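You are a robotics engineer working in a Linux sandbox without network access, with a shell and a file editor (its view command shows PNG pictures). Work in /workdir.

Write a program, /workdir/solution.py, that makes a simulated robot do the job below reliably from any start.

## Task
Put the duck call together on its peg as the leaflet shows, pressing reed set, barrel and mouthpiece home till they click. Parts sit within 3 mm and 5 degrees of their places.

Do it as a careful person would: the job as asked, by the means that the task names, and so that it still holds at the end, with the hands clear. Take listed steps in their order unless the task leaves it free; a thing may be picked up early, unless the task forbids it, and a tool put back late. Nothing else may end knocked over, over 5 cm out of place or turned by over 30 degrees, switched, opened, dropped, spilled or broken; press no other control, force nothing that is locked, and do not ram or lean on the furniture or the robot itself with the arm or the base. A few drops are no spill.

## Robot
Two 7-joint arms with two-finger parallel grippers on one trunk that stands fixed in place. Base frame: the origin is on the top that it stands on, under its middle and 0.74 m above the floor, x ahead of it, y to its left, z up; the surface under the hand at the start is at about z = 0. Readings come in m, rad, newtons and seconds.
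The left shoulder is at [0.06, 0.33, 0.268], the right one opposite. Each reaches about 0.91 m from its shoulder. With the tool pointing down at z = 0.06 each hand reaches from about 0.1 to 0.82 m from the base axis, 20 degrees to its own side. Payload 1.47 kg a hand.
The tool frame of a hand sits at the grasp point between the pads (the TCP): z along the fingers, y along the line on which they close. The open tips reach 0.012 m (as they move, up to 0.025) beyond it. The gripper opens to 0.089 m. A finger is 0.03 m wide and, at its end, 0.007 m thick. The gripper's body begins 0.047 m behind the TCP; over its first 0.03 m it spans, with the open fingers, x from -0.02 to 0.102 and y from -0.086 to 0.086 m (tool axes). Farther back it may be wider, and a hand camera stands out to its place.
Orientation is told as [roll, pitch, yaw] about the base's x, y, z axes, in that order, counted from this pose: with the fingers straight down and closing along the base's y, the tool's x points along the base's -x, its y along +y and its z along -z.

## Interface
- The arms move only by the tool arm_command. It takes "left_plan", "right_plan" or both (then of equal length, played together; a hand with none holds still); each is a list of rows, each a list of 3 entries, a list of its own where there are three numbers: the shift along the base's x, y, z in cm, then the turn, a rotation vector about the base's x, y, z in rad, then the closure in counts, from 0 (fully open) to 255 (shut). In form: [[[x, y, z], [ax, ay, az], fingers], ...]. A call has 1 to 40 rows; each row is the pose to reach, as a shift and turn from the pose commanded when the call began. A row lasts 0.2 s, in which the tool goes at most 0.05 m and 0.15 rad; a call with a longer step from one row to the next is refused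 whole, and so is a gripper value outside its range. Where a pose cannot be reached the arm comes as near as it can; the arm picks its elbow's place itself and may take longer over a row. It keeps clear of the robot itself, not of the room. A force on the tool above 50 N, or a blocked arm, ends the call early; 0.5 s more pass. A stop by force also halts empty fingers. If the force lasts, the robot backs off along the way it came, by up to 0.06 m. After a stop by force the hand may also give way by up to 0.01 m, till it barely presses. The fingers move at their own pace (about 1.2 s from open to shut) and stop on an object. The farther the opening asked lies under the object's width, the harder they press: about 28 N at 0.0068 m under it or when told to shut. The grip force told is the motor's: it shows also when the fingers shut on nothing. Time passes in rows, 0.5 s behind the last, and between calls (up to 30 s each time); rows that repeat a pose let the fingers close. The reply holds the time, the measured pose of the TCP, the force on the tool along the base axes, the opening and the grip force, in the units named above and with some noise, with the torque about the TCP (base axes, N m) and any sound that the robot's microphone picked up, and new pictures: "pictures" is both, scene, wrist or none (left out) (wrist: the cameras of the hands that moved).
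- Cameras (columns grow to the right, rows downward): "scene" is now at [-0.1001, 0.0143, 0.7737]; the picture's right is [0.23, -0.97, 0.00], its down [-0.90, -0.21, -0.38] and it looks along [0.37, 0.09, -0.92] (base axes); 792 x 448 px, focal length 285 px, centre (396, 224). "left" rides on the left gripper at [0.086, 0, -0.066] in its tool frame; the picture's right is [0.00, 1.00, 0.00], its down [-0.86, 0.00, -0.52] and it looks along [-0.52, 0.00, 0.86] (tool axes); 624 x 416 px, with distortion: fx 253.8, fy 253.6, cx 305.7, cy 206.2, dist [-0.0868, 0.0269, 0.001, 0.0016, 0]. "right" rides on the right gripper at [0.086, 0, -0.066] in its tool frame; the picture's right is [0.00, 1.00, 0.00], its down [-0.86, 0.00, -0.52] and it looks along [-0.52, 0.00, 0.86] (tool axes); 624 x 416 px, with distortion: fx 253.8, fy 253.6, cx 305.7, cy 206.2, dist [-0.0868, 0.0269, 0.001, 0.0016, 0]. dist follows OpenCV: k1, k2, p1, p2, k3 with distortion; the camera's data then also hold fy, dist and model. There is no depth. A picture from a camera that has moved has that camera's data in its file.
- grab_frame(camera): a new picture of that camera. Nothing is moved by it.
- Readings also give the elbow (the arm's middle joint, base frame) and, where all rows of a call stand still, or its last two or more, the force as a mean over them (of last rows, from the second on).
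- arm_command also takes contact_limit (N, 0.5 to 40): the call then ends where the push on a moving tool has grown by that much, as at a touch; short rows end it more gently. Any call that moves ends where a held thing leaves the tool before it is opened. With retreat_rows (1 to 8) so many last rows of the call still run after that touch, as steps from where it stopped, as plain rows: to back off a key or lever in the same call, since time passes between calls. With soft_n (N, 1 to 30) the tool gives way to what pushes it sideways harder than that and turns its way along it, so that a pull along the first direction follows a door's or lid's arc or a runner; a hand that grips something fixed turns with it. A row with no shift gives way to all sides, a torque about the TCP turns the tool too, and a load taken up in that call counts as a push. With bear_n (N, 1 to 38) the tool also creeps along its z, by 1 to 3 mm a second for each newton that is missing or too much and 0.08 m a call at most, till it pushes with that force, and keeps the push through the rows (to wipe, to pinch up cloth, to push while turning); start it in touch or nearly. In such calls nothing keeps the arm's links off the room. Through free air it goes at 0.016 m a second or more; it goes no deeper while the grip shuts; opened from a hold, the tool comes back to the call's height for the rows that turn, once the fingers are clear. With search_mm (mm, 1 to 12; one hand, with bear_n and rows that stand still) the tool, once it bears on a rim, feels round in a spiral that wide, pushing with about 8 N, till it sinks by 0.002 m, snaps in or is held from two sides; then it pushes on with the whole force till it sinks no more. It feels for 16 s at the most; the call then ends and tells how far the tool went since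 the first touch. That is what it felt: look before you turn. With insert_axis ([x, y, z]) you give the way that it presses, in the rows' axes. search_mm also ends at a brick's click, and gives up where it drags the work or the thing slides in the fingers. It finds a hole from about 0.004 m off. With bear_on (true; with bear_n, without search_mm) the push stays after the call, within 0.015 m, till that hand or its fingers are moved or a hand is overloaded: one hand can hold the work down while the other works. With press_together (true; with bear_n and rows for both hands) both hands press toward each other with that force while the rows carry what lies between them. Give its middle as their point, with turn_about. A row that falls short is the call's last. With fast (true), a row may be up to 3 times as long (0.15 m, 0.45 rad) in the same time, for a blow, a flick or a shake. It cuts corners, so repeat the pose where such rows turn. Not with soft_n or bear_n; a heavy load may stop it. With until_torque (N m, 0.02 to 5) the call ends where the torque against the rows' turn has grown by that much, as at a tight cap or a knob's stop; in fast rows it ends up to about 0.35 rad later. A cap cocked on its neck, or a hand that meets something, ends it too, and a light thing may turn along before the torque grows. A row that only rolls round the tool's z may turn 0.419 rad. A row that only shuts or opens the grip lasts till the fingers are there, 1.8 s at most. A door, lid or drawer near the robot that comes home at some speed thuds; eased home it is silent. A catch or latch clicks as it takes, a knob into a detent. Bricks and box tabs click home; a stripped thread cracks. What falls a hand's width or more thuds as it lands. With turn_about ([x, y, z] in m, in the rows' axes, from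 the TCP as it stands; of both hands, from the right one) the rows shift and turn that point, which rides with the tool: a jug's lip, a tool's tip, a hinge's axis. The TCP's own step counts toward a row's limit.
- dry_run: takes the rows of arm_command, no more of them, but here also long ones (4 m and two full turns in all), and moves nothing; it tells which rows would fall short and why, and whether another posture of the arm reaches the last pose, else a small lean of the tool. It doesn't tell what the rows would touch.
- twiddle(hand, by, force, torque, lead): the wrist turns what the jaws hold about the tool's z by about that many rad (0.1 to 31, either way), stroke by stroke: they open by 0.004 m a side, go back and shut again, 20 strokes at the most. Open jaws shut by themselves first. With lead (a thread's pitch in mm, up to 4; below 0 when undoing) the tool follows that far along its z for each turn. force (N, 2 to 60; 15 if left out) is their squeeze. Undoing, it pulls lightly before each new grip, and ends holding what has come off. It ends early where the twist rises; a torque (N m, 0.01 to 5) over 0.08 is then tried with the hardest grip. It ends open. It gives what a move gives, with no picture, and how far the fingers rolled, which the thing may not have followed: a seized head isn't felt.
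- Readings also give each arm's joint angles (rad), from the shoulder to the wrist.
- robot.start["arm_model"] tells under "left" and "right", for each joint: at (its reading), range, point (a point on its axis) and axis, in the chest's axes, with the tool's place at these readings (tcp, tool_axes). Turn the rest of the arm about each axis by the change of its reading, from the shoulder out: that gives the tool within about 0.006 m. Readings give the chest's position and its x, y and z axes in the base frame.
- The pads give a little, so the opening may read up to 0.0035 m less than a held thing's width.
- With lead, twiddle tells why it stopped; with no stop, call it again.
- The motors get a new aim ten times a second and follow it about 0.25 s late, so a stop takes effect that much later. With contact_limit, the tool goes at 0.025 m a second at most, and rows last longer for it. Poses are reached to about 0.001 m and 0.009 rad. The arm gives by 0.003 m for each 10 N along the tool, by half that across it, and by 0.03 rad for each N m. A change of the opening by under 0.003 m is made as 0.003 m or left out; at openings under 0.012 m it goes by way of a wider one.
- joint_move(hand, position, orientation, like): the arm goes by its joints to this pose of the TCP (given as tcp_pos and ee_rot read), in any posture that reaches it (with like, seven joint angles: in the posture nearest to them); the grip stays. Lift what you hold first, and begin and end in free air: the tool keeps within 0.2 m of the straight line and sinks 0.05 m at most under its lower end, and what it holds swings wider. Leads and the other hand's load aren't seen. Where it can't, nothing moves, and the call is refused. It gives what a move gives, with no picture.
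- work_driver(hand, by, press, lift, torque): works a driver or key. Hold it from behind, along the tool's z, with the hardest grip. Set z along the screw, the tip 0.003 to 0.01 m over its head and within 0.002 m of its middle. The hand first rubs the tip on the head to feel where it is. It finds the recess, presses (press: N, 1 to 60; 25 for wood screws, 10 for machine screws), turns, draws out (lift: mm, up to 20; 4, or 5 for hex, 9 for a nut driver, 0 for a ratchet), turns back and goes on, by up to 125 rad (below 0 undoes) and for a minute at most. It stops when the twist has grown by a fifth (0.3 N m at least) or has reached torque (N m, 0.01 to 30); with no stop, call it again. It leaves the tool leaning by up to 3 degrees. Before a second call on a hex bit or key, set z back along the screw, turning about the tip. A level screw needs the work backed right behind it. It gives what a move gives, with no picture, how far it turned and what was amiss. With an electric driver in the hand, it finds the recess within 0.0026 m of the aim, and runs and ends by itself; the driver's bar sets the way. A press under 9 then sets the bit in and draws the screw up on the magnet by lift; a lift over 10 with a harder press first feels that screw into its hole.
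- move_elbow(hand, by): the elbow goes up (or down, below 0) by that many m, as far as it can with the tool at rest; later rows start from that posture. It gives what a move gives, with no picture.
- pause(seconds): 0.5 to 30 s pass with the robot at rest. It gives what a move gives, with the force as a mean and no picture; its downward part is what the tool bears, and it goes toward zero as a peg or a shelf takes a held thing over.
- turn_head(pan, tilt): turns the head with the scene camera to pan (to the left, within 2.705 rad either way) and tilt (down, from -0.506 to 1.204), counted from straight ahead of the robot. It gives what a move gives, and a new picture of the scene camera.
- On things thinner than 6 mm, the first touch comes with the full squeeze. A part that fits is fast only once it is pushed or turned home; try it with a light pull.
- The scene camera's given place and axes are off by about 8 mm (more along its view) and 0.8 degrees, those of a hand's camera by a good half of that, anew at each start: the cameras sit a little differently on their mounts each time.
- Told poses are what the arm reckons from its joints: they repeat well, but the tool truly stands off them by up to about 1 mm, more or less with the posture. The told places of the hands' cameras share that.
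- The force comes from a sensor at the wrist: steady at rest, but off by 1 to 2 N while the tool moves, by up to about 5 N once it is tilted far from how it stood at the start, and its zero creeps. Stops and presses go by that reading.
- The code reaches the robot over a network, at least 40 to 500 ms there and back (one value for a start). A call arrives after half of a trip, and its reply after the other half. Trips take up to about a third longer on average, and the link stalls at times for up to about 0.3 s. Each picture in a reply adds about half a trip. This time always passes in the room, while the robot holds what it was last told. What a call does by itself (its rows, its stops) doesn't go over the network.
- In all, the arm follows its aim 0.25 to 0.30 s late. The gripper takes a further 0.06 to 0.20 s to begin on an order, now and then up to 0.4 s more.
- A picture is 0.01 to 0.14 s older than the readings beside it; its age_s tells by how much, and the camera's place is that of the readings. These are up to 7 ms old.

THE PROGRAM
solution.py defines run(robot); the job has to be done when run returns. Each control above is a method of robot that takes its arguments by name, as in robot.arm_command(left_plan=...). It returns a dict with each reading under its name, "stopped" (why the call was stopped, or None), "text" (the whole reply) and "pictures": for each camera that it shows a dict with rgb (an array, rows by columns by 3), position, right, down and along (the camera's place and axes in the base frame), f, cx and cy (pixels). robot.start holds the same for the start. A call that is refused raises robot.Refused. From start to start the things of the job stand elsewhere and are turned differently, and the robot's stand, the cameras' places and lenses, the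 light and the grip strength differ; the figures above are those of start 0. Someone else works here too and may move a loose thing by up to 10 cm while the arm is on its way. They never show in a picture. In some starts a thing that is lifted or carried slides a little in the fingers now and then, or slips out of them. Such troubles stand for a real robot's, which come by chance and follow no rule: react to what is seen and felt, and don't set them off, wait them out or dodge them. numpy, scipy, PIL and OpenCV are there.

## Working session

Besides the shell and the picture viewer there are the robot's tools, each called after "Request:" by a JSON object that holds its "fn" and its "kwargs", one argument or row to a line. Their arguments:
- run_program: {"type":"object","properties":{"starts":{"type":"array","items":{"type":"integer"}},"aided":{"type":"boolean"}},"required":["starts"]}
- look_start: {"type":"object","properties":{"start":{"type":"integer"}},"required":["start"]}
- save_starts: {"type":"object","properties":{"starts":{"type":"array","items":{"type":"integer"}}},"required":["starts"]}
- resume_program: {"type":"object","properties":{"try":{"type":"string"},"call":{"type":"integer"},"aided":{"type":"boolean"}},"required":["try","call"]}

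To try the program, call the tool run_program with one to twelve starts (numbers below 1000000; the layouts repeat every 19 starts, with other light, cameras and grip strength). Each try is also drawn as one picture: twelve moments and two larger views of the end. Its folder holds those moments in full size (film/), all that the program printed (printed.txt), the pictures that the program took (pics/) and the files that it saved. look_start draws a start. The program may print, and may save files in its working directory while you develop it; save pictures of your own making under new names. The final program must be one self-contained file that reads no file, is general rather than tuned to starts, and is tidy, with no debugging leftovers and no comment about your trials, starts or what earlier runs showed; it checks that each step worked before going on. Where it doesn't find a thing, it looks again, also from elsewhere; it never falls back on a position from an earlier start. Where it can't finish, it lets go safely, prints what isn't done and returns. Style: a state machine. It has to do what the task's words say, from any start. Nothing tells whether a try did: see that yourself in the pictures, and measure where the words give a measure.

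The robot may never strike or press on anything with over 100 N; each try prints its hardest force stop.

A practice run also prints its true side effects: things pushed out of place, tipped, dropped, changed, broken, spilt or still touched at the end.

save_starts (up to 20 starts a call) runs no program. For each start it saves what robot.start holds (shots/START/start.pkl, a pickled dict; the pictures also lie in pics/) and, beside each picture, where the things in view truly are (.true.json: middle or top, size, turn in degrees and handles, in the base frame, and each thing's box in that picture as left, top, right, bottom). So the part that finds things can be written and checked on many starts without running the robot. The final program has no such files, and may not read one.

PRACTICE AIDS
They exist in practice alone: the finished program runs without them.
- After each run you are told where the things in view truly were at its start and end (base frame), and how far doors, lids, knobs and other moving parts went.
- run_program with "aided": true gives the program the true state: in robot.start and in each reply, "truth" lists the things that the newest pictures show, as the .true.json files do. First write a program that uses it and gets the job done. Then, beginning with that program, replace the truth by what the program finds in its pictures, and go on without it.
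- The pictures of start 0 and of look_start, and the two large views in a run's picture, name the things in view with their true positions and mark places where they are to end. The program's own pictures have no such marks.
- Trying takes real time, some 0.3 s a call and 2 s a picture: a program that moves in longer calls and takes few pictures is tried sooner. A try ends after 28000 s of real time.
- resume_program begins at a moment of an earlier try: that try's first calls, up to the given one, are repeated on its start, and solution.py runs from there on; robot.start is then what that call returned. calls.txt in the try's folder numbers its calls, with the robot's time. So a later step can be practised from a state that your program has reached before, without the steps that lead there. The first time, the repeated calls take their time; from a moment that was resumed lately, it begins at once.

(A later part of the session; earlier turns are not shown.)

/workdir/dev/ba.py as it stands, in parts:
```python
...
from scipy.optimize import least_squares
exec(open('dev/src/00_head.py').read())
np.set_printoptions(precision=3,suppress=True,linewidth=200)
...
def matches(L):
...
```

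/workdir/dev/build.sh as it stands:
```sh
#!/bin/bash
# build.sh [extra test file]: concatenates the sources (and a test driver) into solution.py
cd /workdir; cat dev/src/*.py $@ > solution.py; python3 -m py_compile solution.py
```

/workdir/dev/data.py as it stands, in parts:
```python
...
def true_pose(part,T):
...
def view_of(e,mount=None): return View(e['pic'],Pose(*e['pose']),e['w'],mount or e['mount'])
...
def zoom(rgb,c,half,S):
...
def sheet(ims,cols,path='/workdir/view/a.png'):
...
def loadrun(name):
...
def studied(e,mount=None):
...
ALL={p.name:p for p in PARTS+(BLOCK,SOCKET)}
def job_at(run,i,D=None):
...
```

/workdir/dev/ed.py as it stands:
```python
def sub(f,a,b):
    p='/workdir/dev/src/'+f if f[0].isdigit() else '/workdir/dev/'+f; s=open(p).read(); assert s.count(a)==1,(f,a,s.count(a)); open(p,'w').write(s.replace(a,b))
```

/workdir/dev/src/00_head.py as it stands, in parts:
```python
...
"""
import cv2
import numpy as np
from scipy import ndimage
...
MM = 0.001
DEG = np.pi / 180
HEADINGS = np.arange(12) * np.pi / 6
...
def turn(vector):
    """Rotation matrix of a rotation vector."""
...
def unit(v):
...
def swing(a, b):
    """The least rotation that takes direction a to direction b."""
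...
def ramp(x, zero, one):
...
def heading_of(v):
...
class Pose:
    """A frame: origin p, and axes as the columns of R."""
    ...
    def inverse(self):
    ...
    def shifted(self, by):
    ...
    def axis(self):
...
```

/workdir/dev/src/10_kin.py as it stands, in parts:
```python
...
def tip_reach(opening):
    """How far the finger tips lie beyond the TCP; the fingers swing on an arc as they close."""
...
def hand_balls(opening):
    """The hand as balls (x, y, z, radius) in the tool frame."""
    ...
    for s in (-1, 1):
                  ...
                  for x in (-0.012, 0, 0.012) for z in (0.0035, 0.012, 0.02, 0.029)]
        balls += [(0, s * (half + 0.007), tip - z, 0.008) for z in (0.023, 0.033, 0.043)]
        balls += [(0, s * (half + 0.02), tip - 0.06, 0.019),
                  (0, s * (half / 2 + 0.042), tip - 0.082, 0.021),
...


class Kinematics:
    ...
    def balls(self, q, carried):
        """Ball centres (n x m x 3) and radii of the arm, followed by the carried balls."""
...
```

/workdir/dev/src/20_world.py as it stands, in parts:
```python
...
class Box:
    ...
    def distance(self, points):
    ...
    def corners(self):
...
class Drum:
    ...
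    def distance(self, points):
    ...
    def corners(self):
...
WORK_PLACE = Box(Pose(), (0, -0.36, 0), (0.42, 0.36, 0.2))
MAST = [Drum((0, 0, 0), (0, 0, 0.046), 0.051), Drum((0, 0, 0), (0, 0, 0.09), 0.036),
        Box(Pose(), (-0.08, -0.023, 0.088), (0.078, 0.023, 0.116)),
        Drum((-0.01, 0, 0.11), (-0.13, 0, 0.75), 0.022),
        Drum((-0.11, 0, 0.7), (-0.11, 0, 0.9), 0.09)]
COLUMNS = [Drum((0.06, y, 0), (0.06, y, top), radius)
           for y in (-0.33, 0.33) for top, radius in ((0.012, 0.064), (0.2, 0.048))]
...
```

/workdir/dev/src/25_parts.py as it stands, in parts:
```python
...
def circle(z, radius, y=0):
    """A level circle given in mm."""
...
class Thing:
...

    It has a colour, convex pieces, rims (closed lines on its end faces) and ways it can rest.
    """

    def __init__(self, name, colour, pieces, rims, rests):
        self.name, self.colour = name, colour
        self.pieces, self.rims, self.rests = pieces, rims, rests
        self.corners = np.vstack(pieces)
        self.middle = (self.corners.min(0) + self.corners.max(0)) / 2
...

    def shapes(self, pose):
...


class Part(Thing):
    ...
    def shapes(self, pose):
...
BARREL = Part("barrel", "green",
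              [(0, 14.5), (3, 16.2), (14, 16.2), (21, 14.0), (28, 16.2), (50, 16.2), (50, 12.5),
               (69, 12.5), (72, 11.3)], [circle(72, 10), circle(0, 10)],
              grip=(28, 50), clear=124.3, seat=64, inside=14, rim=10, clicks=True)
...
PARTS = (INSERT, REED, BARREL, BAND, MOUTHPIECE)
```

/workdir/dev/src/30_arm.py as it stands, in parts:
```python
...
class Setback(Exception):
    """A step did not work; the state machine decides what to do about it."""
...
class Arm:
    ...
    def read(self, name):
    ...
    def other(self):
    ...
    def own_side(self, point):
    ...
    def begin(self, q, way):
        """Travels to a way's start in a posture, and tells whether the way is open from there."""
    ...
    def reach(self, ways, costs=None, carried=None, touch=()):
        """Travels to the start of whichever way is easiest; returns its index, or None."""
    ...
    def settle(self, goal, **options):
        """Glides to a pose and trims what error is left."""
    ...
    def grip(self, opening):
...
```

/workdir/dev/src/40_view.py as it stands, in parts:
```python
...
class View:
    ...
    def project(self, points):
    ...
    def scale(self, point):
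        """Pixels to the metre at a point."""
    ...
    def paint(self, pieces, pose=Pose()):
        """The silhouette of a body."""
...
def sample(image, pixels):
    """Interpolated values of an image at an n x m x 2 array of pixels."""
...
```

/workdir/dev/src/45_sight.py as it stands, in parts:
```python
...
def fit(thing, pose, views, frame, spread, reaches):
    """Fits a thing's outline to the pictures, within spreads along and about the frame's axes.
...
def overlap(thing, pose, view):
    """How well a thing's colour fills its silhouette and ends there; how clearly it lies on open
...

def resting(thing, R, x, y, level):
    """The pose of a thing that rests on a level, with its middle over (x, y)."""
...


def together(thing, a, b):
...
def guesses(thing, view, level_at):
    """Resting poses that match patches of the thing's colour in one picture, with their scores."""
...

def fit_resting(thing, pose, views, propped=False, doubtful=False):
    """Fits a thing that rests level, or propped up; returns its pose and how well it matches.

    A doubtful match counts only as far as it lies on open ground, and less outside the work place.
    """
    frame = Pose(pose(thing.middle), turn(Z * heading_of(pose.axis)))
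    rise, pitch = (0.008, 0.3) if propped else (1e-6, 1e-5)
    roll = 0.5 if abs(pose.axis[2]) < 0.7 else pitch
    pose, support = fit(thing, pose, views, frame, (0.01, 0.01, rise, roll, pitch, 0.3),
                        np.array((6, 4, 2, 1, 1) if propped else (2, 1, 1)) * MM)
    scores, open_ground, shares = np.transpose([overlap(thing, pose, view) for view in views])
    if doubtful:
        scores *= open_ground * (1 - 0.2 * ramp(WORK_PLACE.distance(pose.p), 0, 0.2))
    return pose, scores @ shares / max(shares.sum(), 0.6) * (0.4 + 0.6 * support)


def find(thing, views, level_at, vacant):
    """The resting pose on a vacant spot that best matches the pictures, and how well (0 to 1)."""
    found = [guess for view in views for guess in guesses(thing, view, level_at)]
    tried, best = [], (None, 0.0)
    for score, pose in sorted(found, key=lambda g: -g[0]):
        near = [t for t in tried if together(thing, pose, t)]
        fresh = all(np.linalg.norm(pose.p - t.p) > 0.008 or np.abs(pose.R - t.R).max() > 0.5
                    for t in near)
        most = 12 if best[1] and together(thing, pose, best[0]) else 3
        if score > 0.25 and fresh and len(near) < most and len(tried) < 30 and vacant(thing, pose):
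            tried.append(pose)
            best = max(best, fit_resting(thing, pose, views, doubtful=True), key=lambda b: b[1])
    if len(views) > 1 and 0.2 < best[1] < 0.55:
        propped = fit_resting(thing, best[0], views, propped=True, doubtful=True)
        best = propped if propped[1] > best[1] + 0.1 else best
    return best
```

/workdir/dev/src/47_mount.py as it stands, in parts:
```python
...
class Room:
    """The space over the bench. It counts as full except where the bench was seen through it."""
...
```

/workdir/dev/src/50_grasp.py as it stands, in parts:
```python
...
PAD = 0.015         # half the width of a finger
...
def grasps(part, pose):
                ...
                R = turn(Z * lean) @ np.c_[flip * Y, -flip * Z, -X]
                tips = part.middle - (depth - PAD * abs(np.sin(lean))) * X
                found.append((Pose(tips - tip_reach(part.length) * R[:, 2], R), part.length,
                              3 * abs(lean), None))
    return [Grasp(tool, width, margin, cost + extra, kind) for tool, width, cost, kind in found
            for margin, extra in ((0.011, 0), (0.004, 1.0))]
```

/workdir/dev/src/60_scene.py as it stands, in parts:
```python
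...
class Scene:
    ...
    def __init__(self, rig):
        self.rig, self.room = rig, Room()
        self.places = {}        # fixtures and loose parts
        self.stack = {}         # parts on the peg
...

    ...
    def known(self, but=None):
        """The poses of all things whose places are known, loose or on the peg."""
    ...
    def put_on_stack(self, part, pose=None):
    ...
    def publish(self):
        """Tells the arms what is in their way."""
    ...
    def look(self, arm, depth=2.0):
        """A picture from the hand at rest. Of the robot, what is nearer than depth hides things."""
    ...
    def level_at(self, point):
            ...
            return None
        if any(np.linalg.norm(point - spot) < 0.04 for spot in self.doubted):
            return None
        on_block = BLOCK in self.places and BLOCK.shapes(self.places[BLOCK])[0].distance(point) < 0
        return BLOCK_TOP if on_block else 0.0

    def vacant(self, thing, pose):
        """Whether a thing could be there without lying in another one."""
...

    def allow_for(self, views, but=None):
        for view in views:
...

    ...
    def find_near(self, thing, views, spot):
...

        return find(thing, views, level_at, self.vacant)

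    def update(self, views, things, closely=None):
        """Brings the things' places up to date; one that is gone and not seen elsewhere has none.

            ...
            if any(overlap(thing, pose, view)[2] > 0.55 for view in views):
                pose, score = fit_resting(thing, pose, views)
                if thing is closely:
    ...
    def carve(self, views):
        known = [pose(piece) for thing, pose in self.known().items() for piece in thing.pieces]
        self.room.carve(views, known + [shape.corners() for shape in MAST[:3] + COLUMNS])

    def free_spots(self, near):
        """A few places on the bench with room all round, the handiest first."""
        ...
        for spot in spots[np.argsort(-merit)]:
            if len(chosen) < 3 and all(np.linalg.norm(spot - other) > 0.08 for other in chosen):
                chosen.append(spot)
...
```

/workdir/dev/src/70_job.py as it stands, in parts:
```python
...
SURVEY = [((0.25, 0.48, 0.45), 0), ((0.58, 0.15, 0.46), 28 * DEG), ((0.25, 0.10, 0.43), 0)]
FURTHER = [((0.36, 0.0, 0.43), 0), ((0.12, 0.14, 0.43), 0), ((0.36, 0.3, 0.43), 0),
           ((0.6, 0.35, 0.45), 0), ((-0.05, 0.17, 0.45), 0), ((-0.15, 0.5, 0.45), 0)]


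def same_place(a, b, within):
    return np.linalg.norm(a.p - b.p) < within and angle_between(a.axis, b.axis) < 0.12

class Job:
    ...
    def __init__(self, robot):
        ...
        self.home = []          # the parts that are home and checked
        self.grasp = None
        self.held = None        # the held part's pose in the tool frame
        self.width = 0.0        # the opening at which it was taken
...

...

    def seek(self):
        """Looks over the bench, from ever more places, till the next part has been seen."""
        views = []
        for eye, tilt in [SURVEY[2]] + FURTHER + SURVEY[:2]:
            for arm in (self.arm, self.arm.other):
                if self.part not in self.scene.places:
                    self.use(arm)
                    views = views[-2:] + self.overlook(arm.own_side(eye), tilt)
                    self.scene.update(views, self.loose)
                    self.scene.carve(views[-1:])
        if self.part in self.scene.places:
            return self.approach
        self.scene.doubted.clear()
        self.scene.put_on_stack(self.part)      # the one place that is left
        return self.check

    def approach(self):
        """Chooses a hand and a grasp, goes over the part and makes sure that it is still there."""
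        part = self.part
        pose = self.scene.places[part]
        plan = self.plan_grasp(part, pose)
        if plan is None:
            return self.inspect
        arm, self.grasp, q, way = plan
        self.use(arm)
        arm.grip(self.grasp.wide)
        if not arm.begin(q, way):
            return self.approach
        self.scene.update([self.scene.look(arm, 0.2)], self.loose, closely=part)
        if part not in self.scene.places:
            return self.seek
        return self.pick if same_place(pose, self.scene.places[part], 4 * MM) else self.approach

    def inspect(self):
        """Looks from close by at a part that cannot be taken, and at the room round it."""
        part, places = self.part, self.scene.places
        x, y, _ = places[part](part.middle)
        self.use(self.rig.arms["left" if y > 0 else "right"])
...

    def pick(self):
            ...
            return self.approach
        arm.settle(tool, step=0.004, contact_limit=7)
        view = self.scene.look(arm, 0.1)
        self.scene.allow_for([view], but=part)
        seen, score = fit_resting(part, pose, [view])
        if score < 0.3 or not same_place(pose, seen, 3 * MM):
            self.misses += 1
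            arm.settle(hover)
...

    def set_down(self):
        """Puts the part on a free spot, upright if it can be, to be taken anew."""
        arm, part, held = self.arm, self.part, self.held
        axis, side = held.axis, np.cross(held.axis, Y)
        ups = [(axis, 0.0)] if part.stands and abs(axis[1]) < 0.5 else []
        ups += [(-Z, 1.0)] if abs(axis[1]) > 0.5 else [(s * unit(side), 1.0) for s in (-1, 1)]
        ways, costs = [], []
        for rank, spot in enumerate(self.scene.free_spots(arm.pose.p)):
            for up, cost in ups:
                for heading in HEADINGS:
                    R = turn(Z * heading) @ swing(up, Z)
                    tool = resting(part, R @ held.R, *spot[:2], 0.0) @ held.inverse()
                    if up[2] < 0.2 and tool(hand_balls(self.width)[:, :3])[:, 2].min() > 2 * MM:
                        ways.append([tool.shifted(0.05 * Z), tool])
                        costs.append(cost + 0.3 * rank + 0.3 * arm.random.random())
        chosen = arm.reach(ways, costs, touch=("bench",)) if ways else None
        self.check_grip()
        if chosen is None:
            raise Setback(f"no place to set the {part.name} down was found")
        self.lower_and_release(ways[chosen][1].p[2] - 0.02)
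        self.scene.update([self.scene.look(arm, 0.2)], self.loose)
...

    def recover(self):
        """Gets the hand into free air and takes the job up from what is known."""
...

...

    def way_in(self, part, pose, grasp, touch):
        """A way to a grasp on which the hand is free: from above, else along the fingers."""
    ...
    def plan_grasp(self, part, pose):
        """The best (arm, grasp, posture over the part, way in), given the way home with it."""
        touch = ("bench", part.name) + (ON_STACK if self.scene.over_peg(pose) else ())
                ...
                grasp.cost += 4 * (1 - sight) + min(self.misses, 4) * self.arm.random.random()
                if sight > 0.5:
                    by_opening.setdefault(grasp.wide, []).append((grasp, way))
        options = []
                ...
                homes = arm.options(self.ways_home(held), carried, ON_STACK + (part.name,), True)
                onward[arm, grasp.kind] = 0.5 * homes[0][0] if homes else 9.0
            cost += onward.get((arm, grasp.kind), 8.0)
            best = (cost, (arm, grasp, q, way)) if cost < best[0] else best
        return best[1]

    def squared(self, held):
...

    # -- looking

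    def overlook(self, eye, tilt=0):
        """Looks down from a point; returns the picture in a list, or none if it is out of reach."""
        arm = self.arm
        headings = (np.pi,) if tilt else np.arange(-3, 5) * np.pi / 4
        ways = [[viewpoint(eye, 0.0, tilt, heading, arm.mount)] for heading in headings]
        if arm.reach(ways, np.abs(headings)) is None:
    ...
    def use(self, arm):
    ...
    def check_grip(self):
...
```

```bash
cd /workdir/dev; python3 - <<'E'
from ed import sub
sub('10_kin.py','''        balls += [(0, s * (half + 0.007), tip - z, 0.008) for z in (0.023, 0.033, 0.043)]
''','''        balls += [(0, s * (half + 0.011), tip - 0.0115, 0.0045)]        # the rib on its back
        balls += [(0, s * (half + 0.007), tip - z, 0.008) for z in (0.016, 0.024, 0.033, 0.043)]
''')
sub('50_grasp.py','''                tips = part.middle - (depth - PAD * abs(np.sin(lean))) * X
                found.append((Pose(tips - tip_reach(part.length) * R[:, 2], R), part.length,
                              3 * abs(lean), None))
''','''                for aside in (0, 7 * MM, -7 * MM) if lean == 0 else (0,):
                    tips = part.middle - (depth - PAD * abs(np.sin(lean))) * X + aside * Y
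                    found.append((Pose(tips - tip_reach(part.length) * R[:, 2], R), part.length,
                                  3 * abs(lean) + 200 * abs(aside), None))
''')
sub('25_parts.py','''    def __init__(self, name, colour, pieces, rims, rests):
        self.name, self.colour = name, colour
''','''    def __init__(self, name, colour, pieces, rims, rests, rolls=(0,)):
        self.name, self.colour, self.rolls = name, colour, rolls
''')
sub('25_parts.py','''    It has a colour, convex pieces, rims (closed lines on its end faces) and ways it can rest.
''','''    It has a colour, convex pieces, rims (closed lines on its end faces), ways it can rest, and
    rolls (degrees about its z) in which it looks different.
''')
sub('25_parts.py','rims, rests)\n\n    def shapes(self, pose):\n        return [Drum','rims, rests, rolls)\n\n    def shapes(self, pose):\n        return [Drum')
s=open('src/45_sight.py').read(); a=s.index('def fit_resting')
s=s[:a]+'''def fit_resting(thing, pose, views, propped=False, doubtful=False):
    """Fits a thing that rests level, or propped up; returns its pose and how well it matches.

    A doubtful match counts only as far as it lies on open ground.
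    """
    frame = Pose(pose(thing.middle), turn(Z * heading_of(pose.axis)))
    rise, pitch = (0.008, 0.3) if propped else (1e-6, 1e-5)
    roll = 0.5 if abs(pose.axis[2]) < 0.7 else pitch
    pose, support = fit(thing, pose, views, frame, (0.01, 0.01, rise, roll, pitch, 0.3),
                        np.array((6, 4, 2, 1, 1) if propped else (2, 1, 1)) * MM)
    scores, open_ground, shares = np.transpose([overlap(thing, pose, view) for view in views])
    scores *= open_ground if doubtful else 1
    return pose, scores @ shares / max(shares.sum(), 0.6) * (0.4 + 0.6 * support)


def refit(thing, pose, views, doubtful=False):
    """The best fit of a resting thing in any of its rolls."""
    return max((fit_resting(thing, pose @ Pose(R=turn(Z * roll * DEG)), views, doubtful=doubtful)
                for roll in thing.rolls), key=lambda f: f[1])


def find(thing, views, level_at, credit):
    """The resting pose that best matches the pictures, and how well (0 to 1).

    credit(thing, pose) tells from 0 to 1 how far a match in such a place is to be believed.
    """
    found = [(score * credit(thing, pose), pose) for view in views
             for score, pose in guesses(thing, view, level_at)]
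    tried, best = [], (None, 0.0)

    def better(pose, score):
        return max(best, (pose, score * credit(thing, pose)), key=lambda f: f[1])

    for score, pose in sorted(found, key=lambda g: -g[0]):
        near = [t for t in tried if together(thing, pose, t)]
        fresh = all(np.linalg.norm(pose.p - t.p) > 0.008 or np.abs(pose.R - t.R).max() > 0.5
                    for t in near)
        most = 12 if best[1] and together(thing, pose, best[0]) else 3
        if score > 0.25 and fresh and len(near) < most and len(tried) < 30:
            tried.append(pose)
            best = better(*fit_resting(thing, pose, views, doubtful=True))
    if best[1] > 0.2:
        best = better(*refit(thing, best[0], views, doubtful=True))
    if len(views) > 1 and 0.2 < best[1] < 0.55:
        propped = better(*fit_resting(thing, best[0], views, propped=True, doubtful=True))
        best = propped if propped[1] > best[1] + 0.1 else best
    return best
'''
open('src/45_sight.py','w').write(s)
sub('60_scene.py','''        if any(np.linalg.norm(point - spot) < 0.04 for spot in self.doubted):
            return None
''','')
s=open('src/60_scene.py').read(); a=s.index('    def vacant('); b=s.index('    def allow_for')
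s=s[:a]+'''    def credit(self, thing, pose):
        """How far a match is to be believed: not at all inside another thing; less outside the
        work place, under space that is not known to be free, or where one came to nothing."""
        middle, least = pose(thing.middle), 0.3 * thing.size.min()
        if any(shape.distance(middle) < least for other, place in self.known(but=thing).items()
               for shape in other.shapes(place)):
            return 0.0
        covered = self.surveyed and self.room.distance(middle + 0.09 * Z) < 0
        doubts = covered + sum(np.linalg.norm(middle - spot) < 0.04 for spot in self.doubted)
        return 0.8 ** doubts * (1 - 0.2 * ramp(WORK_PLACE.distance(middle), 0, 0.2))

'''+s[b:]
s=s.replace('self.vacant','self.credit').replace("        self.room.carve(views, known + [shape.corners() for shape in MAST[:3] + COLUMNS])\n","        self.room.carve(views, known + [shape.corners() for shape in MAST[:3] + COLUMNS])\n        self.surveyed = True\n").replace("        self.rig, self.room = rig, Room()\n","        self.rig, self.room, self.surveyed = rig, Room(), False\n")
s=s.replace("pose, score = fit_resting(thing, pose, views)","pose, score = refit(thing, pose, views)")
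open('src/60_scene.py','w').write(s)
sub('70_job.py','seen, score = fit_resting(part, pose, [view])','seen, score = refit(part, pose, [view])')
E
cat > t34.py <<'E'
# real vs ghost scores in single logged views
from data import *
import random,time
runs=sorted(os.path.basename(d) for p in sys.argv[3:] for d in glob.glob(f'/workdir/runs/{p}*') if os.path.exists(d+'/log.pkl'))[int(sys.argv[1])::2]
out=[]
for run in runs:
    D=loadrun(run); L=D['log']; J=job_at(run,12,D); sc=J.scene; sc.surveyed=True; random.seed(1)
    idx=[i for i,e in enumerate(L) if e['tag'] in('approach','pick')][:16]+random.sample(range(6),2)
    for i in idx:
        e=L[i]; f=L[max(i,10)]; v=studied(e,L[[k for k in range(6,len(L)) if L[k]['hand']==e['hand']][0]]['mount'])
        sc.places={ALL[k]:Pose(*p) for k,p in f['places'].items()}; sc.stack={ALL[k]:Pose(*p) for k,p in f['stack'].items()}
        for part in ([ALL[e['part']]] if i>5 else PARTS):
            T=true_pose(part,e['truth'] or []); P=sc.places.get(part)
            if T is None or P is None or np.linalg.norm(T((0,0,part.length/2))-P(part.middle))>0.006: continue
            sc.allow_for([v],but=part); share=overlap(part,P,v)[2]; s=refit(part,P,[v])[1] if share>0.55 else -1
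            g=0,0
            if e['tag']!='pick':
                sc.allow_for([v]); g=find(part,[v],sc.level_at,sc.credit)
                if g[0] is not None and together(part,g[0],P): g=0,0
            out.append((run,i,e['tag'],part.name,s,g[1],sc.credit(part,P),None if not g[1] else (g[0](part.middle),refit(part,g[0],[v])[1])))
pickle.dump(out,open(sys.argv[2],'wb'))
E
export OMP_NUM_THREADS=1 OPENBLAS_NUM_THREADS=1; time (python3 t34.py 0 /tmp/s0.pkl 027 028 029 & python3 t34.py 1 /tmp/s1.pkl 027 028 029; wait)
cat > t35.py <<'E'
import pickle,numpy as np
np.set_printoptions(precision=2,suppress=True,linewidth=200)
O=pickle.load(open('/tmp/s0.pkl','rb'))+pickle.load(open('/tmp/s1.pkl','rb'))
for p in ('insert','reed set','barrel','band','mouthpiece'):
    for tag in ('survey','approach','pick'):
        R=[o for o in O if o[3]==p and o[2]==tag]; s=np.array([o[4] for o in R if o[4]>=0]); g=np.array([o[5] for o in R])
        print(p[:5],tag,len(R),'real',np.percentile(s,(0,5,20,50)),'ghost',np.percentile(g,(50,80,95,100)),'credit min',round(min(o[6] for o in R),2))
for o in sorted(O,key=lambda o:-o[5])[:8]: print(o[:4],round(o[5],2),o[7])
print([(o[0][2:],o[1],o[3][:4],round(o[4],2)) for o in O if o[2]=='approach' and 0<=o[4]<0.56])
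E
python3 t35.py
```

```text
inser survey 48 real [0.53 0.62 0.68 0.71] ghost [0.26 0.34 0.39 0.48] credit min 1.0
inser approach 30 real [0.53 0.59 0.64 0.69] ghost [0.24 0.38 0.48 0.54] credit min 1.0
inser pick 30 real [0.57 0.58 0.64 0.73] ghost [0. 0. 0. 0.] credit min 1.0
reed  survey 48 real [0.44 0.48 0.56 0.63] ghost [0.53 0.57 0.66 0.75] credit min 1.0
reed  approach 29 real [0.51 0.61 0.69 0.76] ghost [0.42 0.57 0.69 0.75] credit min 1.0
reed  pick 25 real [0.41 0.43 0.52 0.67] ghost [0. 0. 0. 0.] credit min 1.0
barre survey 48 real [0.72 0.77 0.82 0.85] ghost [0. 0. 0. 0.] credit min 1.0
barre approach 41 real [0.67 0.72 0.79 0.93] ghost [0. 0. 0. 0.] credit min 1.0
barre pick 29 real [0.53 0.56 0.67 0.72] ghost [0. 0. 0. 0.] credit min 1.0
band survey 48 real [0.41 0.42 0.44 0.51] ghost [0.33 0.37 0.39 0.44] credit min 1.0
band approach 27 real [0.57 0.6  0.67 0.74] ghost [0.31 0.37 0.4  0.44] credit min 1.0
band pick 24 real [0.43 0.44 0.48 0.58] ghost [0. 0. 0. 0.] credit min 1.0
mouth survey 48 real [0.54 0.57 0.59 0.63] ghost [0.28 0.32 0.38 0.47] credit min 1.0
mouth approach 19 real [0.56 0.67 0.76 0.8 ] ghost [0.33 0.4  0.53 0.54] credit min 1.0
mouth pick 19 real [0.49 0.55 0.66 0.71] ghost [0. 0. 0. 0.] credit min 1.0
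('028_start44', 1, 'survey', 'reed set') 0.75 (array([ 0.46, -0.43,  0.01]), np.float64(0.808531045125969))
('029_start112', 14, 'approach', 'reed set') 0.75 (array([0.12, 0.32, 0.01]), np.float64(0.7455931352610474))
('029_start106', 14, 'approach', 'reed set') 0.69 (array([0.42, 0.19, 0.01]), np.float64(0.6948656156229354))
('029_start101', 1, 'survey', 'reed set') 0.69 (array([ 0.46, -0.43,  0.01]), np.float64(0.7245465624774019))
('028_start22', 14, 'approach', 'reed set') 0.69 (array([0.1 , 0.33, 0.01]), np.float64(0.6708024735481973))
('027_start28', 18, 'approach', 'reed set') 0.68 (array([ 0.04, -0.02,  0.01]), np.float64(0.6724034582914287))
('029_start112', 1, 'survey', 'reed set') 0.66 (array([ 0.51, -0.4 ,  0.01]), np.float64(0.7306859920487925))
('027_start25', 1, 'survey', 'reed set') 0.65 (array([ 0.48, -0.43,  0.01]), np.float64(0.6930571123748541))
[('8_start44', 35, 'mout', np.float64(0.56)), ('9_start102', 24, 'inse', np.float64(0.53)), ('9_start106', 56, 'reed', np.float64(0.51))]
real	1m25.708s
user	2m46.656s
sys	0m1.126s
```

```bash
cd /workdir/dev && cat > t36.py <<'E'
from data import *
O=pickle.load(open('/tmp/s0.pkl','rb'))+pickle.load(open('/tmp/s1.pkl','rb')); ims=[]; seen=[]
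for o in sorted([o for o in O if o[3]==sys.argv[1] and o[5]],key=lambda o:-o[5]):
    if sum(np.linalg.norm(o[7][0]-p)<0.05 for p in seen)>0: continue
    seen.append(o[7][0]); e=loadrun(o[0])['log'][o[1]]; v=view_of(e); c=v.project(o[7][0]); half=int(0.07*v.scale(o[7][0]))
    z,_=zoom(e['pic']['rgb'],c,half,100/half); z=cv2.resize(z,(200,200)); cv2.putText(z,f'{o[5]:.2f} {o[7][0][:2].round(2)}',(2,12),0,0.4,(255,0,0)); cv2.circle(z,(100,100),2,(255,0,255),-1); ims.append(z)
    if len(ims)==18: break
sheet(ims,6)
E
python3 t36.py "reed set"
```

```text
(no output)
```

View /workdir/view/a.png

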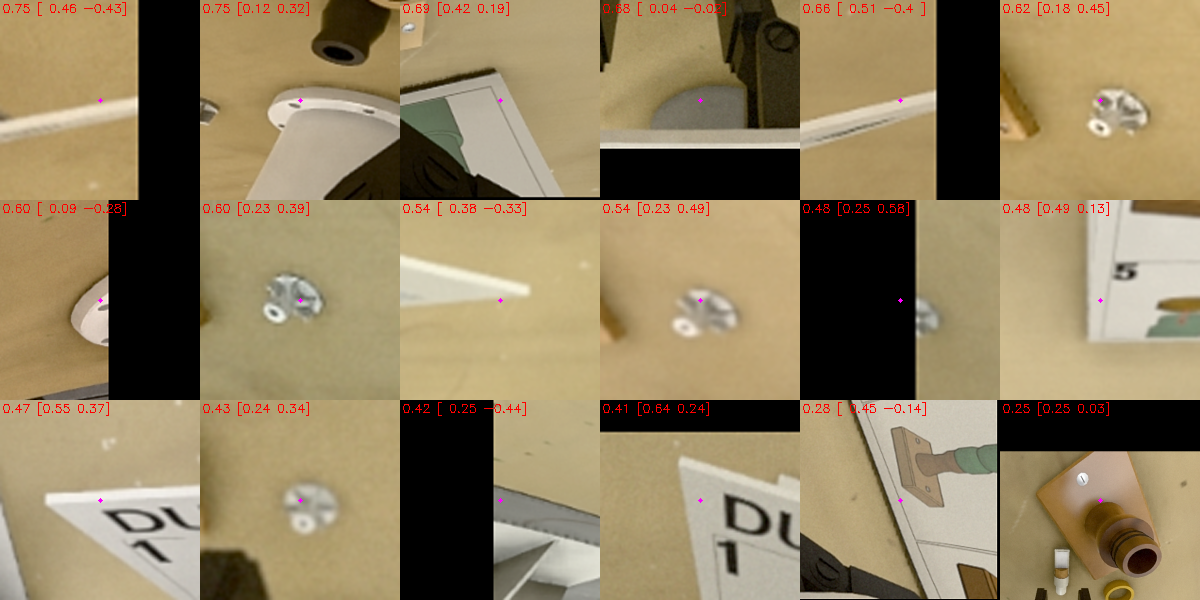

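```bash
cd /workdir/dev && grep -c "pick reed" ../runs/029_start106/full.txt; python3 - <<'E'
from ed import sub
sub('60_scene.py','''        if any(shape.distance(middle) < least for other, place in self.known(but=thing).items()
               for shape in other.shapes(place)):
            return 0.0
''','''        others = [s for other, place in self.known(but=thing).items() for s in other.shapes(place)]
        if any(shape.distance(middle) < least for shape in others + MAST + COLUMNS):
            return 0.0
''')
sub('45_sight.py','''def resting(thing, R, x, y, level):''','''def apartness(thing, pose, view):
    """Near 1 where a silhouette lies on a patch of colour of its own size, less on a larger one."""
    mask = view.paint(thing.pieces, pose) > 0
    coloured = np.uint8((view.colours[thing.colour] > 0.6) & ~view.hidden)
    _, patches, stats, _ = cv2.connectedComponentsWithStats(coloured)
    areas = stats[patches[mask & (coloured > 0)], cv2.CC_STAT_AREA]
    return 1 - 0.35 * ramp(np.median(areas) / mask.sum(), 1.3, 3) if len(areas) else 1.0


def resting(thing, R, x, y, level):''')
sub('45_sight.py','''    scores *= open_ground if doubtful else 1
''','''    if doubtful:
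        scores *= open_ground * [apartness(thing, pose, view) for view in views]
''')
sub('45_sight.py','only as far as it lies on open ground.','only as far as it lies apart on open ground.')
sub('t34.py',"sc.credit(part,P),None","sc.credit(part,P)*(apartness(part,P,v) if sc.allow_for([v],but=part) is None and share>0.55 else 1),None")
E
echo "print('apart<1',[(o[0][2:],o[1],o[3][:4],round(float(o[6]),2)) for o in O if o[6]<0.95])" >> t35.py
export OMP_NUM_THREADS=1 OPENBLAS_NUM_THREADS=1; (python3 t34.py 0 /tmp/s0.pkl 027 028 029 & python3 t34.py 1 /tmp/s1.pkl 027 028 029; wait); python3 t35.py | grep -v " pick "
```

```text
0
inser survey 48 real [0.53 0.62 0.68 0.71] ghost [0.24 0.31 0.38 0.43] credit min 0.92
inser approach 30 real [0.53 0.59 0.64 0.69] ghost [0.   0.26 0.39 0.54] credit min 0.0
reed  survey 48 real [0.44 0.48 0.56 0.63] ghost [0.52 0.55 0.59 0.61] credit min 1.0
reed  approach 29 real [0.51 0.61 0.69 0.76] ghost [0.14 0.3  0.47 0.69] credit min 1.0
barre survey 48 real [0.72 0.77 0.82 0.85] ghost [0. 0. 0. 0.] credit min 1.0
barre approach 41 real [0.67 0.72 0.79 0.93] ghost [0. 0. 0. 0.] credit min 1.0
band survey 48 real [0.41 0.42 0.44 0.51] ghost [0.25 0.29 0.34 0.43] credit min 1.0
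band approach 27 real [0.57 0.6  0.67 0.74] ghost [0.29 0.32 0.39 0.41] credit min 0.92
mouth survey 48 real [0.54 0.57 0.59 0.63] ghost [0.23 0.28 0.37 0.47] credit min 1.0
mouth approach 19 real [0.56 0.67 0.76 0.8 ] ghost [0.25 0.36 0.39 0.54] credit min 0.97
('029_start106', 14, 'approach', 'reed set') 0.69 (array([0.42, 0.19, 0.01]), np.float64(0.6948656156229354))
('028_start44', 4, 'survey', 'reed set') 0.61 (array([0.18, 0.45, 0.01]), np.float64(0.6610914463556407))
('029_start112', 4, 'survey', 'reed set') 0.6 (array([0.13, 0.44, 0.01]), np.float64(0.6606693039570483))
('027_start20', 4, 'survey', 'reed set') 0.59 (array([0.23, 0.39, 0.01]), np.float64(0.6095288487735904))
('029_start109', 4, 'survey', 'reed set') 0.58 (array([0.23, 0.34, 0.01]), np.float64(0.5798154875128947))
('029_start106', 1, 'survey', 'reed set') 0.58 (array([0.22, 0.4 , 0.01]), np.float64(0.5657029928306347))
('027_start24', 1, 'survey', 'reed set') 0.57 (array([0.23, 0.39, 0.01]), np.float64(0.6143873186449181))
('029_start103', 4, 'survey', 'reed set') 0.55 (array([0.45, 0.41, 0.01]), np.float64(0.6029404891494234))
[('8_start44', 35, 'mout', np.float64(0.56)), ('9_start102', 24, 'inse', np.float64(0.53)), ('9_start106', 56, 'reed', np.float64(0.51))]
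apart<1 [('7_start35', 32, 'mout', 0.79), ('8_start44', 31, 'band', 0.92), ('8_start44', 32, 'band', 0.65), ('7_start24', 10, 'inse', 0.93), ('9_start102', 21, 'inse', 0.0), ('9_start102', 22, 'inse', 0.0), ('9_start110', 4, 'inse', 0.92)]
```

```bash
cd /workdir/dev && grep -v "nudge\|push" ../runs/029_start102/full.txt | cut -c1-150 | sed -n 22,62p; python3 show.py z110 029_start102 21 22 24
```

```text
   pic 11
[131s cpu27] carry insert left
   STOP joint_move stopped (left hand): the held thing left the tool; the commanded pose is now the measured one
!! carry: a move was stopped: stopped (left hand): the held thing left the tool; the commanded pose is now the measured one
[142s cpu27] recover insert left
[147s cpu27] check insert left
   pic 12
   on stack [ 0.8  0.1 -1.2] tilt 1.3 yaw 2.4 0.17 d[237.7 147.   34.3] 93deg [([0.013, -0.187, 0.015], 1.0, 92)]
   pic 13
   on stack [ 0.8  0.3 -1.1] tilt 1.3 yaw 2.4 0.1 d[237.5 147.4  34.4] 93deg [([0.013, -0.187, 0.015], 1.0, 92)]
   pic 14
   on stack [ 0.3  0.6 -0.2] tilt 1.0 yaw -4.8 0.07 d[236.4 147.6  35.3] 93deg [([0.013, -0.187, 0.015], 1.0, 92)]
!! check: the insert is not on the stack
[160s cpu28] recover insert left
[163s cpu28] seek insert left
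   pic 15
   update inse [  12. -187.   15.] z-0.0 d[-0.9  0.5 -0. ] 176deg | reed [ 294. -123.    8.] z-0.0 d[-0.5  0.2 -0.2] 1deg | barr [378. -71.  16.] z-0.
[170s cpu29] approach insert left
   DRY left hand would fall short: row 3 (row 3: the arm would meet the robot's body; short by 0.011 m and 0.0 rad; another posture of th [1.0, 0.24, 
[178s cpu31] approach insert left
   pic 16
   update inse [  13. -187.   15.] z-0.0 d[-0.5 -0.3 -0. ] 176deg | band [ 69. -77.   6.] z1.0 d[-0.1 -0.3 -0. ] 0deg
   grasp (80, 1) wide 51 cost 0.4
[197s cpu34] pick insert right
   pic 17
[210s cpu34] carry insert right
   heard thud
   STOP joint_move stopped (right hand): the held thing left the tool; the commanded pose is now the measured one
!! carry: a move was stopped: stopped (right hand): the held thing left the tool; the commanded pose is now the measured one
[214s cpu35] recover insert right
[218s cpu35] seek insert right
   pic 18
   update inse ? | reed [ 294. -124.    8.] z-0.0 d[-0.5 -0.7 -0.2] 1deg | barr [379. -72.  16.] z-0.0 d[ 0.2 -0.2  0.2] 1deg | band [ 69. -77.   6.] 
   pic 19
   update reed [ 294. -123.    8.] z-0.0 d[-0.3 -0.5 -0.2] 1deg | barr [379. -72.  16.] z-0.0 d[-0.2  0.3  0.2] 1deg | band [ 68. -77.   6.] z1.0 d[-0
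   pic 20
   update inse [ 44. -40.  15.] z-0.0 d[-1.4 -0.3 -1. ] 175deg | reed [ 293. -123.    8.] z-0.0 d[-0.9  0.2 -0.2] 1deg | barr [378. -71.  16.] z-0.0 d
[245s cpu39] approach insert left
   pic 21
   update band [ 69. -77.   6.] z1.0 d[-0.2 -0.2 -0. ] 0deg
   grasp None wide 85 cost 1.8
```

View /workdir/view/a.png

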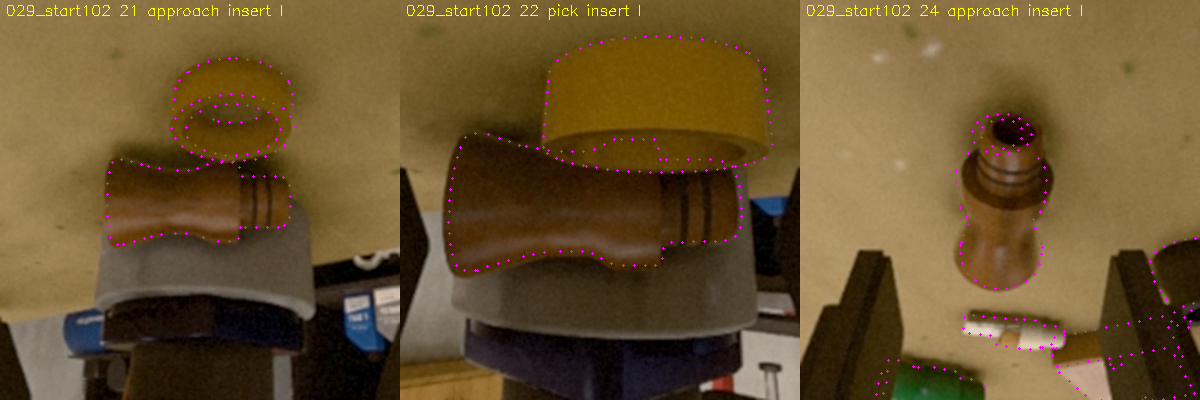

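```bash
cd /workdir/dev && python3 - <<'E'
from ed import sub
sub('60_scene.py','''        if any(shape.distance(middle) < least for shape in others + MAST + COLUMNS):
            return 0.0
''','''        if (any(shape.distance(middle) < least for shape in others)
                or any(shape.distance(middle) < 0 for shape in MAST + COLUMNS)):
            return 0.0
''')
sub('00_head.py','import cv2\n','from collections import namedtuple\nfrom itertools import chain\n\nimport cv2\n')
sub('70_job.py','''FURTHER = [((0.36, 0.0, 0.43), 0), ((0.12, 0.14, 0.43), 0), ((0.36, 0.3, 0.43), 0),
           ((0.6, 0.35, 0.45), 0), ((-0.05, 0.17, 0.45), 0), ((-0.15, 0.5, 0.45), 0)]
''','''FURTHER = [((0.36, 0.0, 0.43), 0), ((0.12, 0.14, 0.43), 0), ((0.36, 0.3, 0.43), 0),
           ((0.6, 0.35, 0.45), 0), ((-0.05, 0.17, 0.45), 0), ((-0.15, 0.5, 0.45), 0)]
# How to take a part: q is the posture at the start of the way in; direct tells that, so held,
# the part can go straight on to the stack.
Plan = namedtuple("Plan", "arm grasp q way direct")
''')
sub('70_job.py','''        self.grasp = None
''','''        self.lookouts = None    # where the search for a lost part has yet to look from
        self.blocked = []       # tool poses that the hand met something on the way to
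        self.grasp = None
''')
s=open('src/70_job.py').read()
a=s.index('    def seek(self):'); b=s.index('    def inspect(self):')
s=s[:a]+'''    def seek(self):
        """Looks over the bench, from ever more places, till the next part has been seen."""
        if self.lookouts is None and self.part not in self.scene.places:
            self.lookouts = [(arm, *lookout) for lookout in SURVEY[2:] + FURTHER + SURVEY[:2]
                             for arm in (self.arm, self.arm.other)]
        views = []
        while self.part not in self.scene.places and self.lookouts:
            arm, eye, tilt = self.lookouts.pop(0)
            self.use(arm)
            views = views[-2:] + self.overlook(arm.own_side(eye), tilt)
            self.scene.update(views, self.loose)
            self.scene.carve(views[-1:])
        if self.part in self.scene.places:
            return self.approach
        self.end_search()
        self.scene.put_on_stack(self.part)      # the one place that is left
        return self.check

    def approach(self):
        """Chooses a hand and a grasp, goes over the part and makes sure that it is still there."""
        part = self.part
        pose = self.scene.places[part]
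        plan = self.plan_grasp(part, pose)
        if plan is None:
            return self.inspect
        self.use(plan.arm)
        self.grasp = plan.grasp
        self.arm.grip(plan.grasp.wide)
        if not self.arm.begin(plan.q, plan.way):
            return self.approach
        self.scene.update([self.scene.look(self.arm, 0.2)], self.loose, closely=part)
        if part not in self.scene.places:
            self.misses += 1
            return self.seek
        return self.pick if same_place(pose, self.scene.places[part], 4 * MM) else self.approach

'''+s[b:]
a=s.index('    def set_down(self):'); b=s.index('    def recover(self):')
s=s[:a]+'''    def set_down(self):
        """Puts the part on a free spot, to be taken anew in a better grasp."""
        arm, part = self.arm, self.part

        def handy(way):
            plan = self.plan_grasp(part, way[1] @ self.held)
            return plan is not None and plan.direct

        ways = [way for spot in self.scene.free_spots(arm.pose.p) for way in self.ways_down(spot)]
        for way in chain(filter(handy, ways), ways):
            if arm.reach([way], touch=("bench",)) is not None:
                break
        else:
            raise Setback(f"no place to set the {part.name} down was found")
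        self.check_grip()
        self.lower_and_release(way[1].p[2] - 0.02)
        self.scene.update([self.scene.look(arm, 0.2)], self.loose)
        return self.seek

'''+s[b:]
s=s.replace('''    def way_in(self, part,''','''    def ways_down(self, spot):
        """The three easiest ways to set the held part down on a spot, upright if it can be."""
        arm, part, held = self.arm, self.part, self.held
        axis, side = held.axis, np.cross(held.axis, Y)
        ups = [(axis, 0.0)] if part.stands and abs(axis[1]) < 0.5 else []
        ups += [(-Z, 1.0)] if abs(axis[1]) > 0.5 else [(s * unit(side), 1.0) for s in (-1, 1)]
        ways, costs = [], []
        for up, cost in ups:
            for heading in HEADINGS:
                R = turn(Z * heading) @ swing(up, Z)
                tool = resting(part, R @ held.R, *spot[:2], 0.0) @ held.inverse()
                if up[2] < 0.2 and tool(hand_balls(self.width)[:, :3])[:, 2].min() > 2 * MM:
                    ways.append([tool.shifted(0.05 * Z), tool])
                    costs.append(cost + 0.5 * arm.random.random())
        options = arm.options(ways, touch=("bench",)) if ways else []
        order = dict.fromkeys(i for _, i, _ in sorted(options, key=lambda o: o[0] + costs[o[1]]))
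        return [ways[i] for i in order][:3]

    def way_in(self, part,''')
open('src/70_job.py','w').write(s)
sub('70_job.py','''        arm.settle(tool, step=0.004, contact_limit=7)
        view''','''        try:
            arm.settle(tool, step=0.004, contact_limit=7)
        except Setback:
            self.blocked.append(tool)
            raise
        view''')
sub('70_job.py','''        self.scene.doubted.clear()
        self.held = self.squared(held)
''','''        self.end_search()
        self.held = self.squared(held)
''')
sub('70_job.py','''    # -- looking

''','''    # -- looking

    def end_search(self):
        self.lookouts = None
        self.scene.doubted.clear()

''')
sub('70_job.py','''"""The best (arm, grasp, posture over the part, way in), given the way home with it."""''','''"""The best plan to take a part, given the way home with it; None if there is none."""''')
sub('70_job.py','''                if sight > 0.5:
''','''                grasp.cost += 3 * sum(same_place(way[1], tool, 6 * MM) for tool in self.blocked)
                if sight > 0.5:
''')
sub('70_job.py','''                onward[arm, grasp.kind] = 0.5 * homes[0][0] if homes else 9.0
            cost += onward.get((arm, grasp.kind), 8.0)
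            best = (cost, (arm, grasp, q, way)) if cost < best[0] else best
''','''                onward[arm, grasp.kind] = 0.5 * homes[0][0] if homes else None
            home = onward.get((arm, grasp.kind))
            cost += home if home is not None else 9.0 if grasp.kind else 8.0
            if cost < best[0]:
                best = cost, Plan(arm, grasp, q, way, direct=home is not None)
''')
sub('60_scene.py','if len(chosen) < 3 and','if len(chosen) < 5 and')
E
cat > t37.py <<'E'
# plans for every part at its start place on all layouts (from logs)
from data import *
import time
runs={}
for d in sorted(glob.glob('/workdir/runs/02[4-9]_start*')):
    if os.path.exists(d+'/log.pkl'): runs[int(d.split('start')[1])%19]=os.path.basename(d)
for lay,run in sorted(runs.items())[int(sys.argv[1])::2]:
    D=loadrun(run); J=job_at(run,10,D); sc=J.scene; out=[]
    for k,part in enumerate(PARTS):
        if part not in sc.places: out.append('?'); continue
        J.home=list(PARTS[:k]); pl=J.plan_grasp(part,sc.places[part])
        out.append('NONE' if pl is None else f"{pl.arm.hand[0]}{round(pl.grasp.kind[0]/DEG) if pl.grasp.kind else '-'}{'' if pl.direct else 'MOVE'}/{pl.grasp.cost:.1f}")
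        del sc.places[part]; sc.put_on_stack(part)
    print(lay,*out,flush=True)
E
export OMP_NUM_THREADS=1 OPENBLAS_NUM_THREADS=1; time (python3 t37.py 0 & python3 t37.py 1; wait) | sort -n
```

```text
0 l0/0.0 r80/0.0 r90/0.0 r12/1.0 r0/0.0
1 l0/0.0 r80/0.0 r75/0.0 l0/0.0 r0/0.0
2 l0/0.0 r80/1.0 r75/0.0 r0/0.0 l0/0.0
3 l0/0.0 l80/0.0 r80/0.0 l0/0.0 r0/0.0
4 l0/0.0 r80/0.0 l75/0.0 l0/0.0 r0/0.0
5 l0/0.0 r90/1.0 l80/0.0 l0/0.0 r0/0.0
6 r0/0.0 r-MOVE/1.0 r80/0.0 l0/0.0 r36/3.1
7 l0/0.0 l80/0.0 l75/0.0 l0/0.0 l0/0.0
8 l0/0.0 l80/0.0 r65/0.0 l0/0.0 l0/0.0
9 l0/0.0 r80/0.0 l75/0.0 l0/0.0 l12/1.0
10 l0/0.0 l-MOVE/3.0 l65/0.0 l0/0.0 r0/0.0
11 r0/0.0 r-MOVE/2.0 r80/0.0 r12/1.0 l0/0.0
12 l0/0.0 r75/1.2 l75/0.0 l0/0.0 l0/0.0
13 r0/0.0 l80/0.0 r-MOVE/0.0 r0/0.0 r0/0.0
14 l0/0.0 l80/0.0 l45/1.0 l0/0.0 r12/1.0
15 l0/0.0 l45/2.2 r75/1.0 l0/0.0 r0/0.0
16 l0/0.0 l80/0.0 r80/0.0 r0/0.0 r0/0.0
17 l0/0.0 l80/0.0 r80/0.0 l0/0.0 r0/0.0
18 l0/0.0 r90/0.0 r80/0.0 l0/0.0 r0/0.0
real	2m7.668s
user	4m4.366s
sys	0m0.871s
```

```bash
cd /workdir/dev && cat > t38.py <<'E'
from data import *
import time
run='029_start108'; D=loadrun(run); i=[k for k,e in enumerate(D['log']) if e['tag']=='pick' and e['part']=='barrel'][0]; e=D['log'][i]
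J=job_at(run,i,D); sc=J.scene; J.arm=a=J.rig.arms[e['hand']]; P=sc.places.pop(BARREL); sc.publish()
pl=J.plan_grasp(BARREL,P); J.grasp=pl.grasp; J.held=J.squared(Pose(*e['pose']).inverse()@P); J.width=0.072; a.load=BARREL.balls(J.held)
for spot in sc.free_spots(a.pose.p):
    t=time.time(); out=[]
    for w in J.ways_down(spot):
        Q=w[1]@J.held; p=J.plan_grasp(BARREL,Q); out.append((round(heading_of(Q.axis)/DEG),p and (p.arm.hand,p.direct)))
    print(spot,out,round(time.time()-t,1))
E
export OMP_NUM_THREADS=1 OPENBLAS_NUM_THREADS=1; python3 t38.py & (python3 t25.py "reed set" 029_start109 1 70; python3 t25.py barrel 029_start109 2 50); wait
```

```text
[0.14 0.2  0.02] [(90, ('right', False)), (-30, ('right', True)), (150, ('right', False))] 3.4
[0.2  0.02 0.02] [(60, ('left', True)), (-30, ('right', True)), (120, ('right', True))] 10.8
[0.14 0.12 0.02] [(0, ('right', True)), (30, ('right', True)), (60, ('right', True))] 6.0
[0.28 0.02 0.02] [(90, ('left', True)), (60, ('right', True)), (-30, ('right', True))] 9.8
[ 0.2  -0.06  0.02] [(120, ('right', True)), (30, ('right', True)), (180, ('left', True))] 11.7
reed set [ 1 23 46]
barrel [ 2 11 37]
```

```bash
cd /workdir/dev && export OMP_NUM_THREADS=1 OPENBLAS_NUM_THREADS=1; (python3 t25.py insert 029_start101 3 70; python3 t25.py band 029_start101 3 60 16; ) & (python3 t25.py mouthpiece 029_start101 2 70; python3 t25.py barrel 029_start101 5 90); wait; python3 - <<'E'
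import cv2,numpy as np
I=[cv2.resize(cv2.imread(f'/workdir/view/b_{n}.png'),None,fx=0.65,fy=0.65,interpolation=cv2.INTER_AREA) for n in('inse','band','mout','barr')]
cv2.imwrite('/workdir/view/a.png',np.vstack([np.hstack(I[:2]),np.hstack(I[2:])]))
E
```

```text
mouthpiece [ 7 28 35]
insert [ 0 29 41]
barrel [ 3 28 59]
band [ 2  0 58]
```

View /workdir/view/a.png

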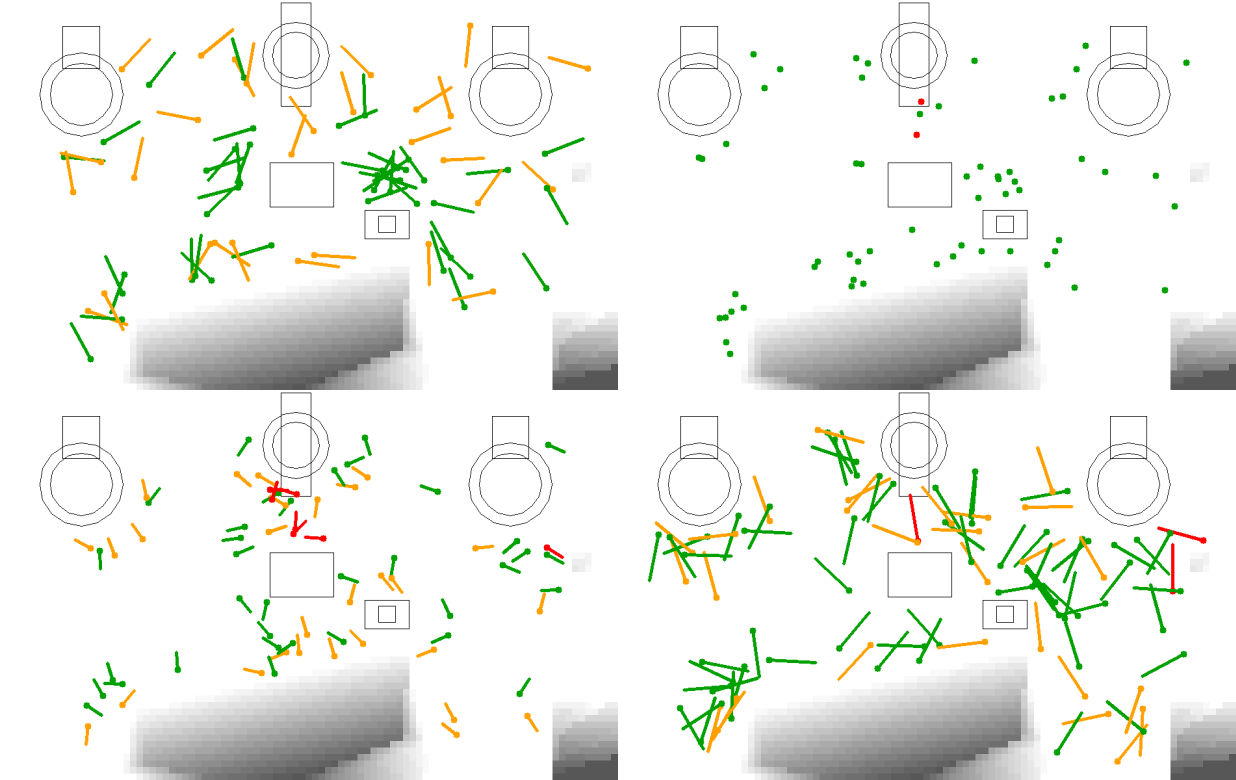

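```bash
cd /workdir && sh dev/build.sh dev/x_log.py; awk 'length>100 {print FNR": "length": "$0}' dev/src/*.py
```

```text
(no output)
```

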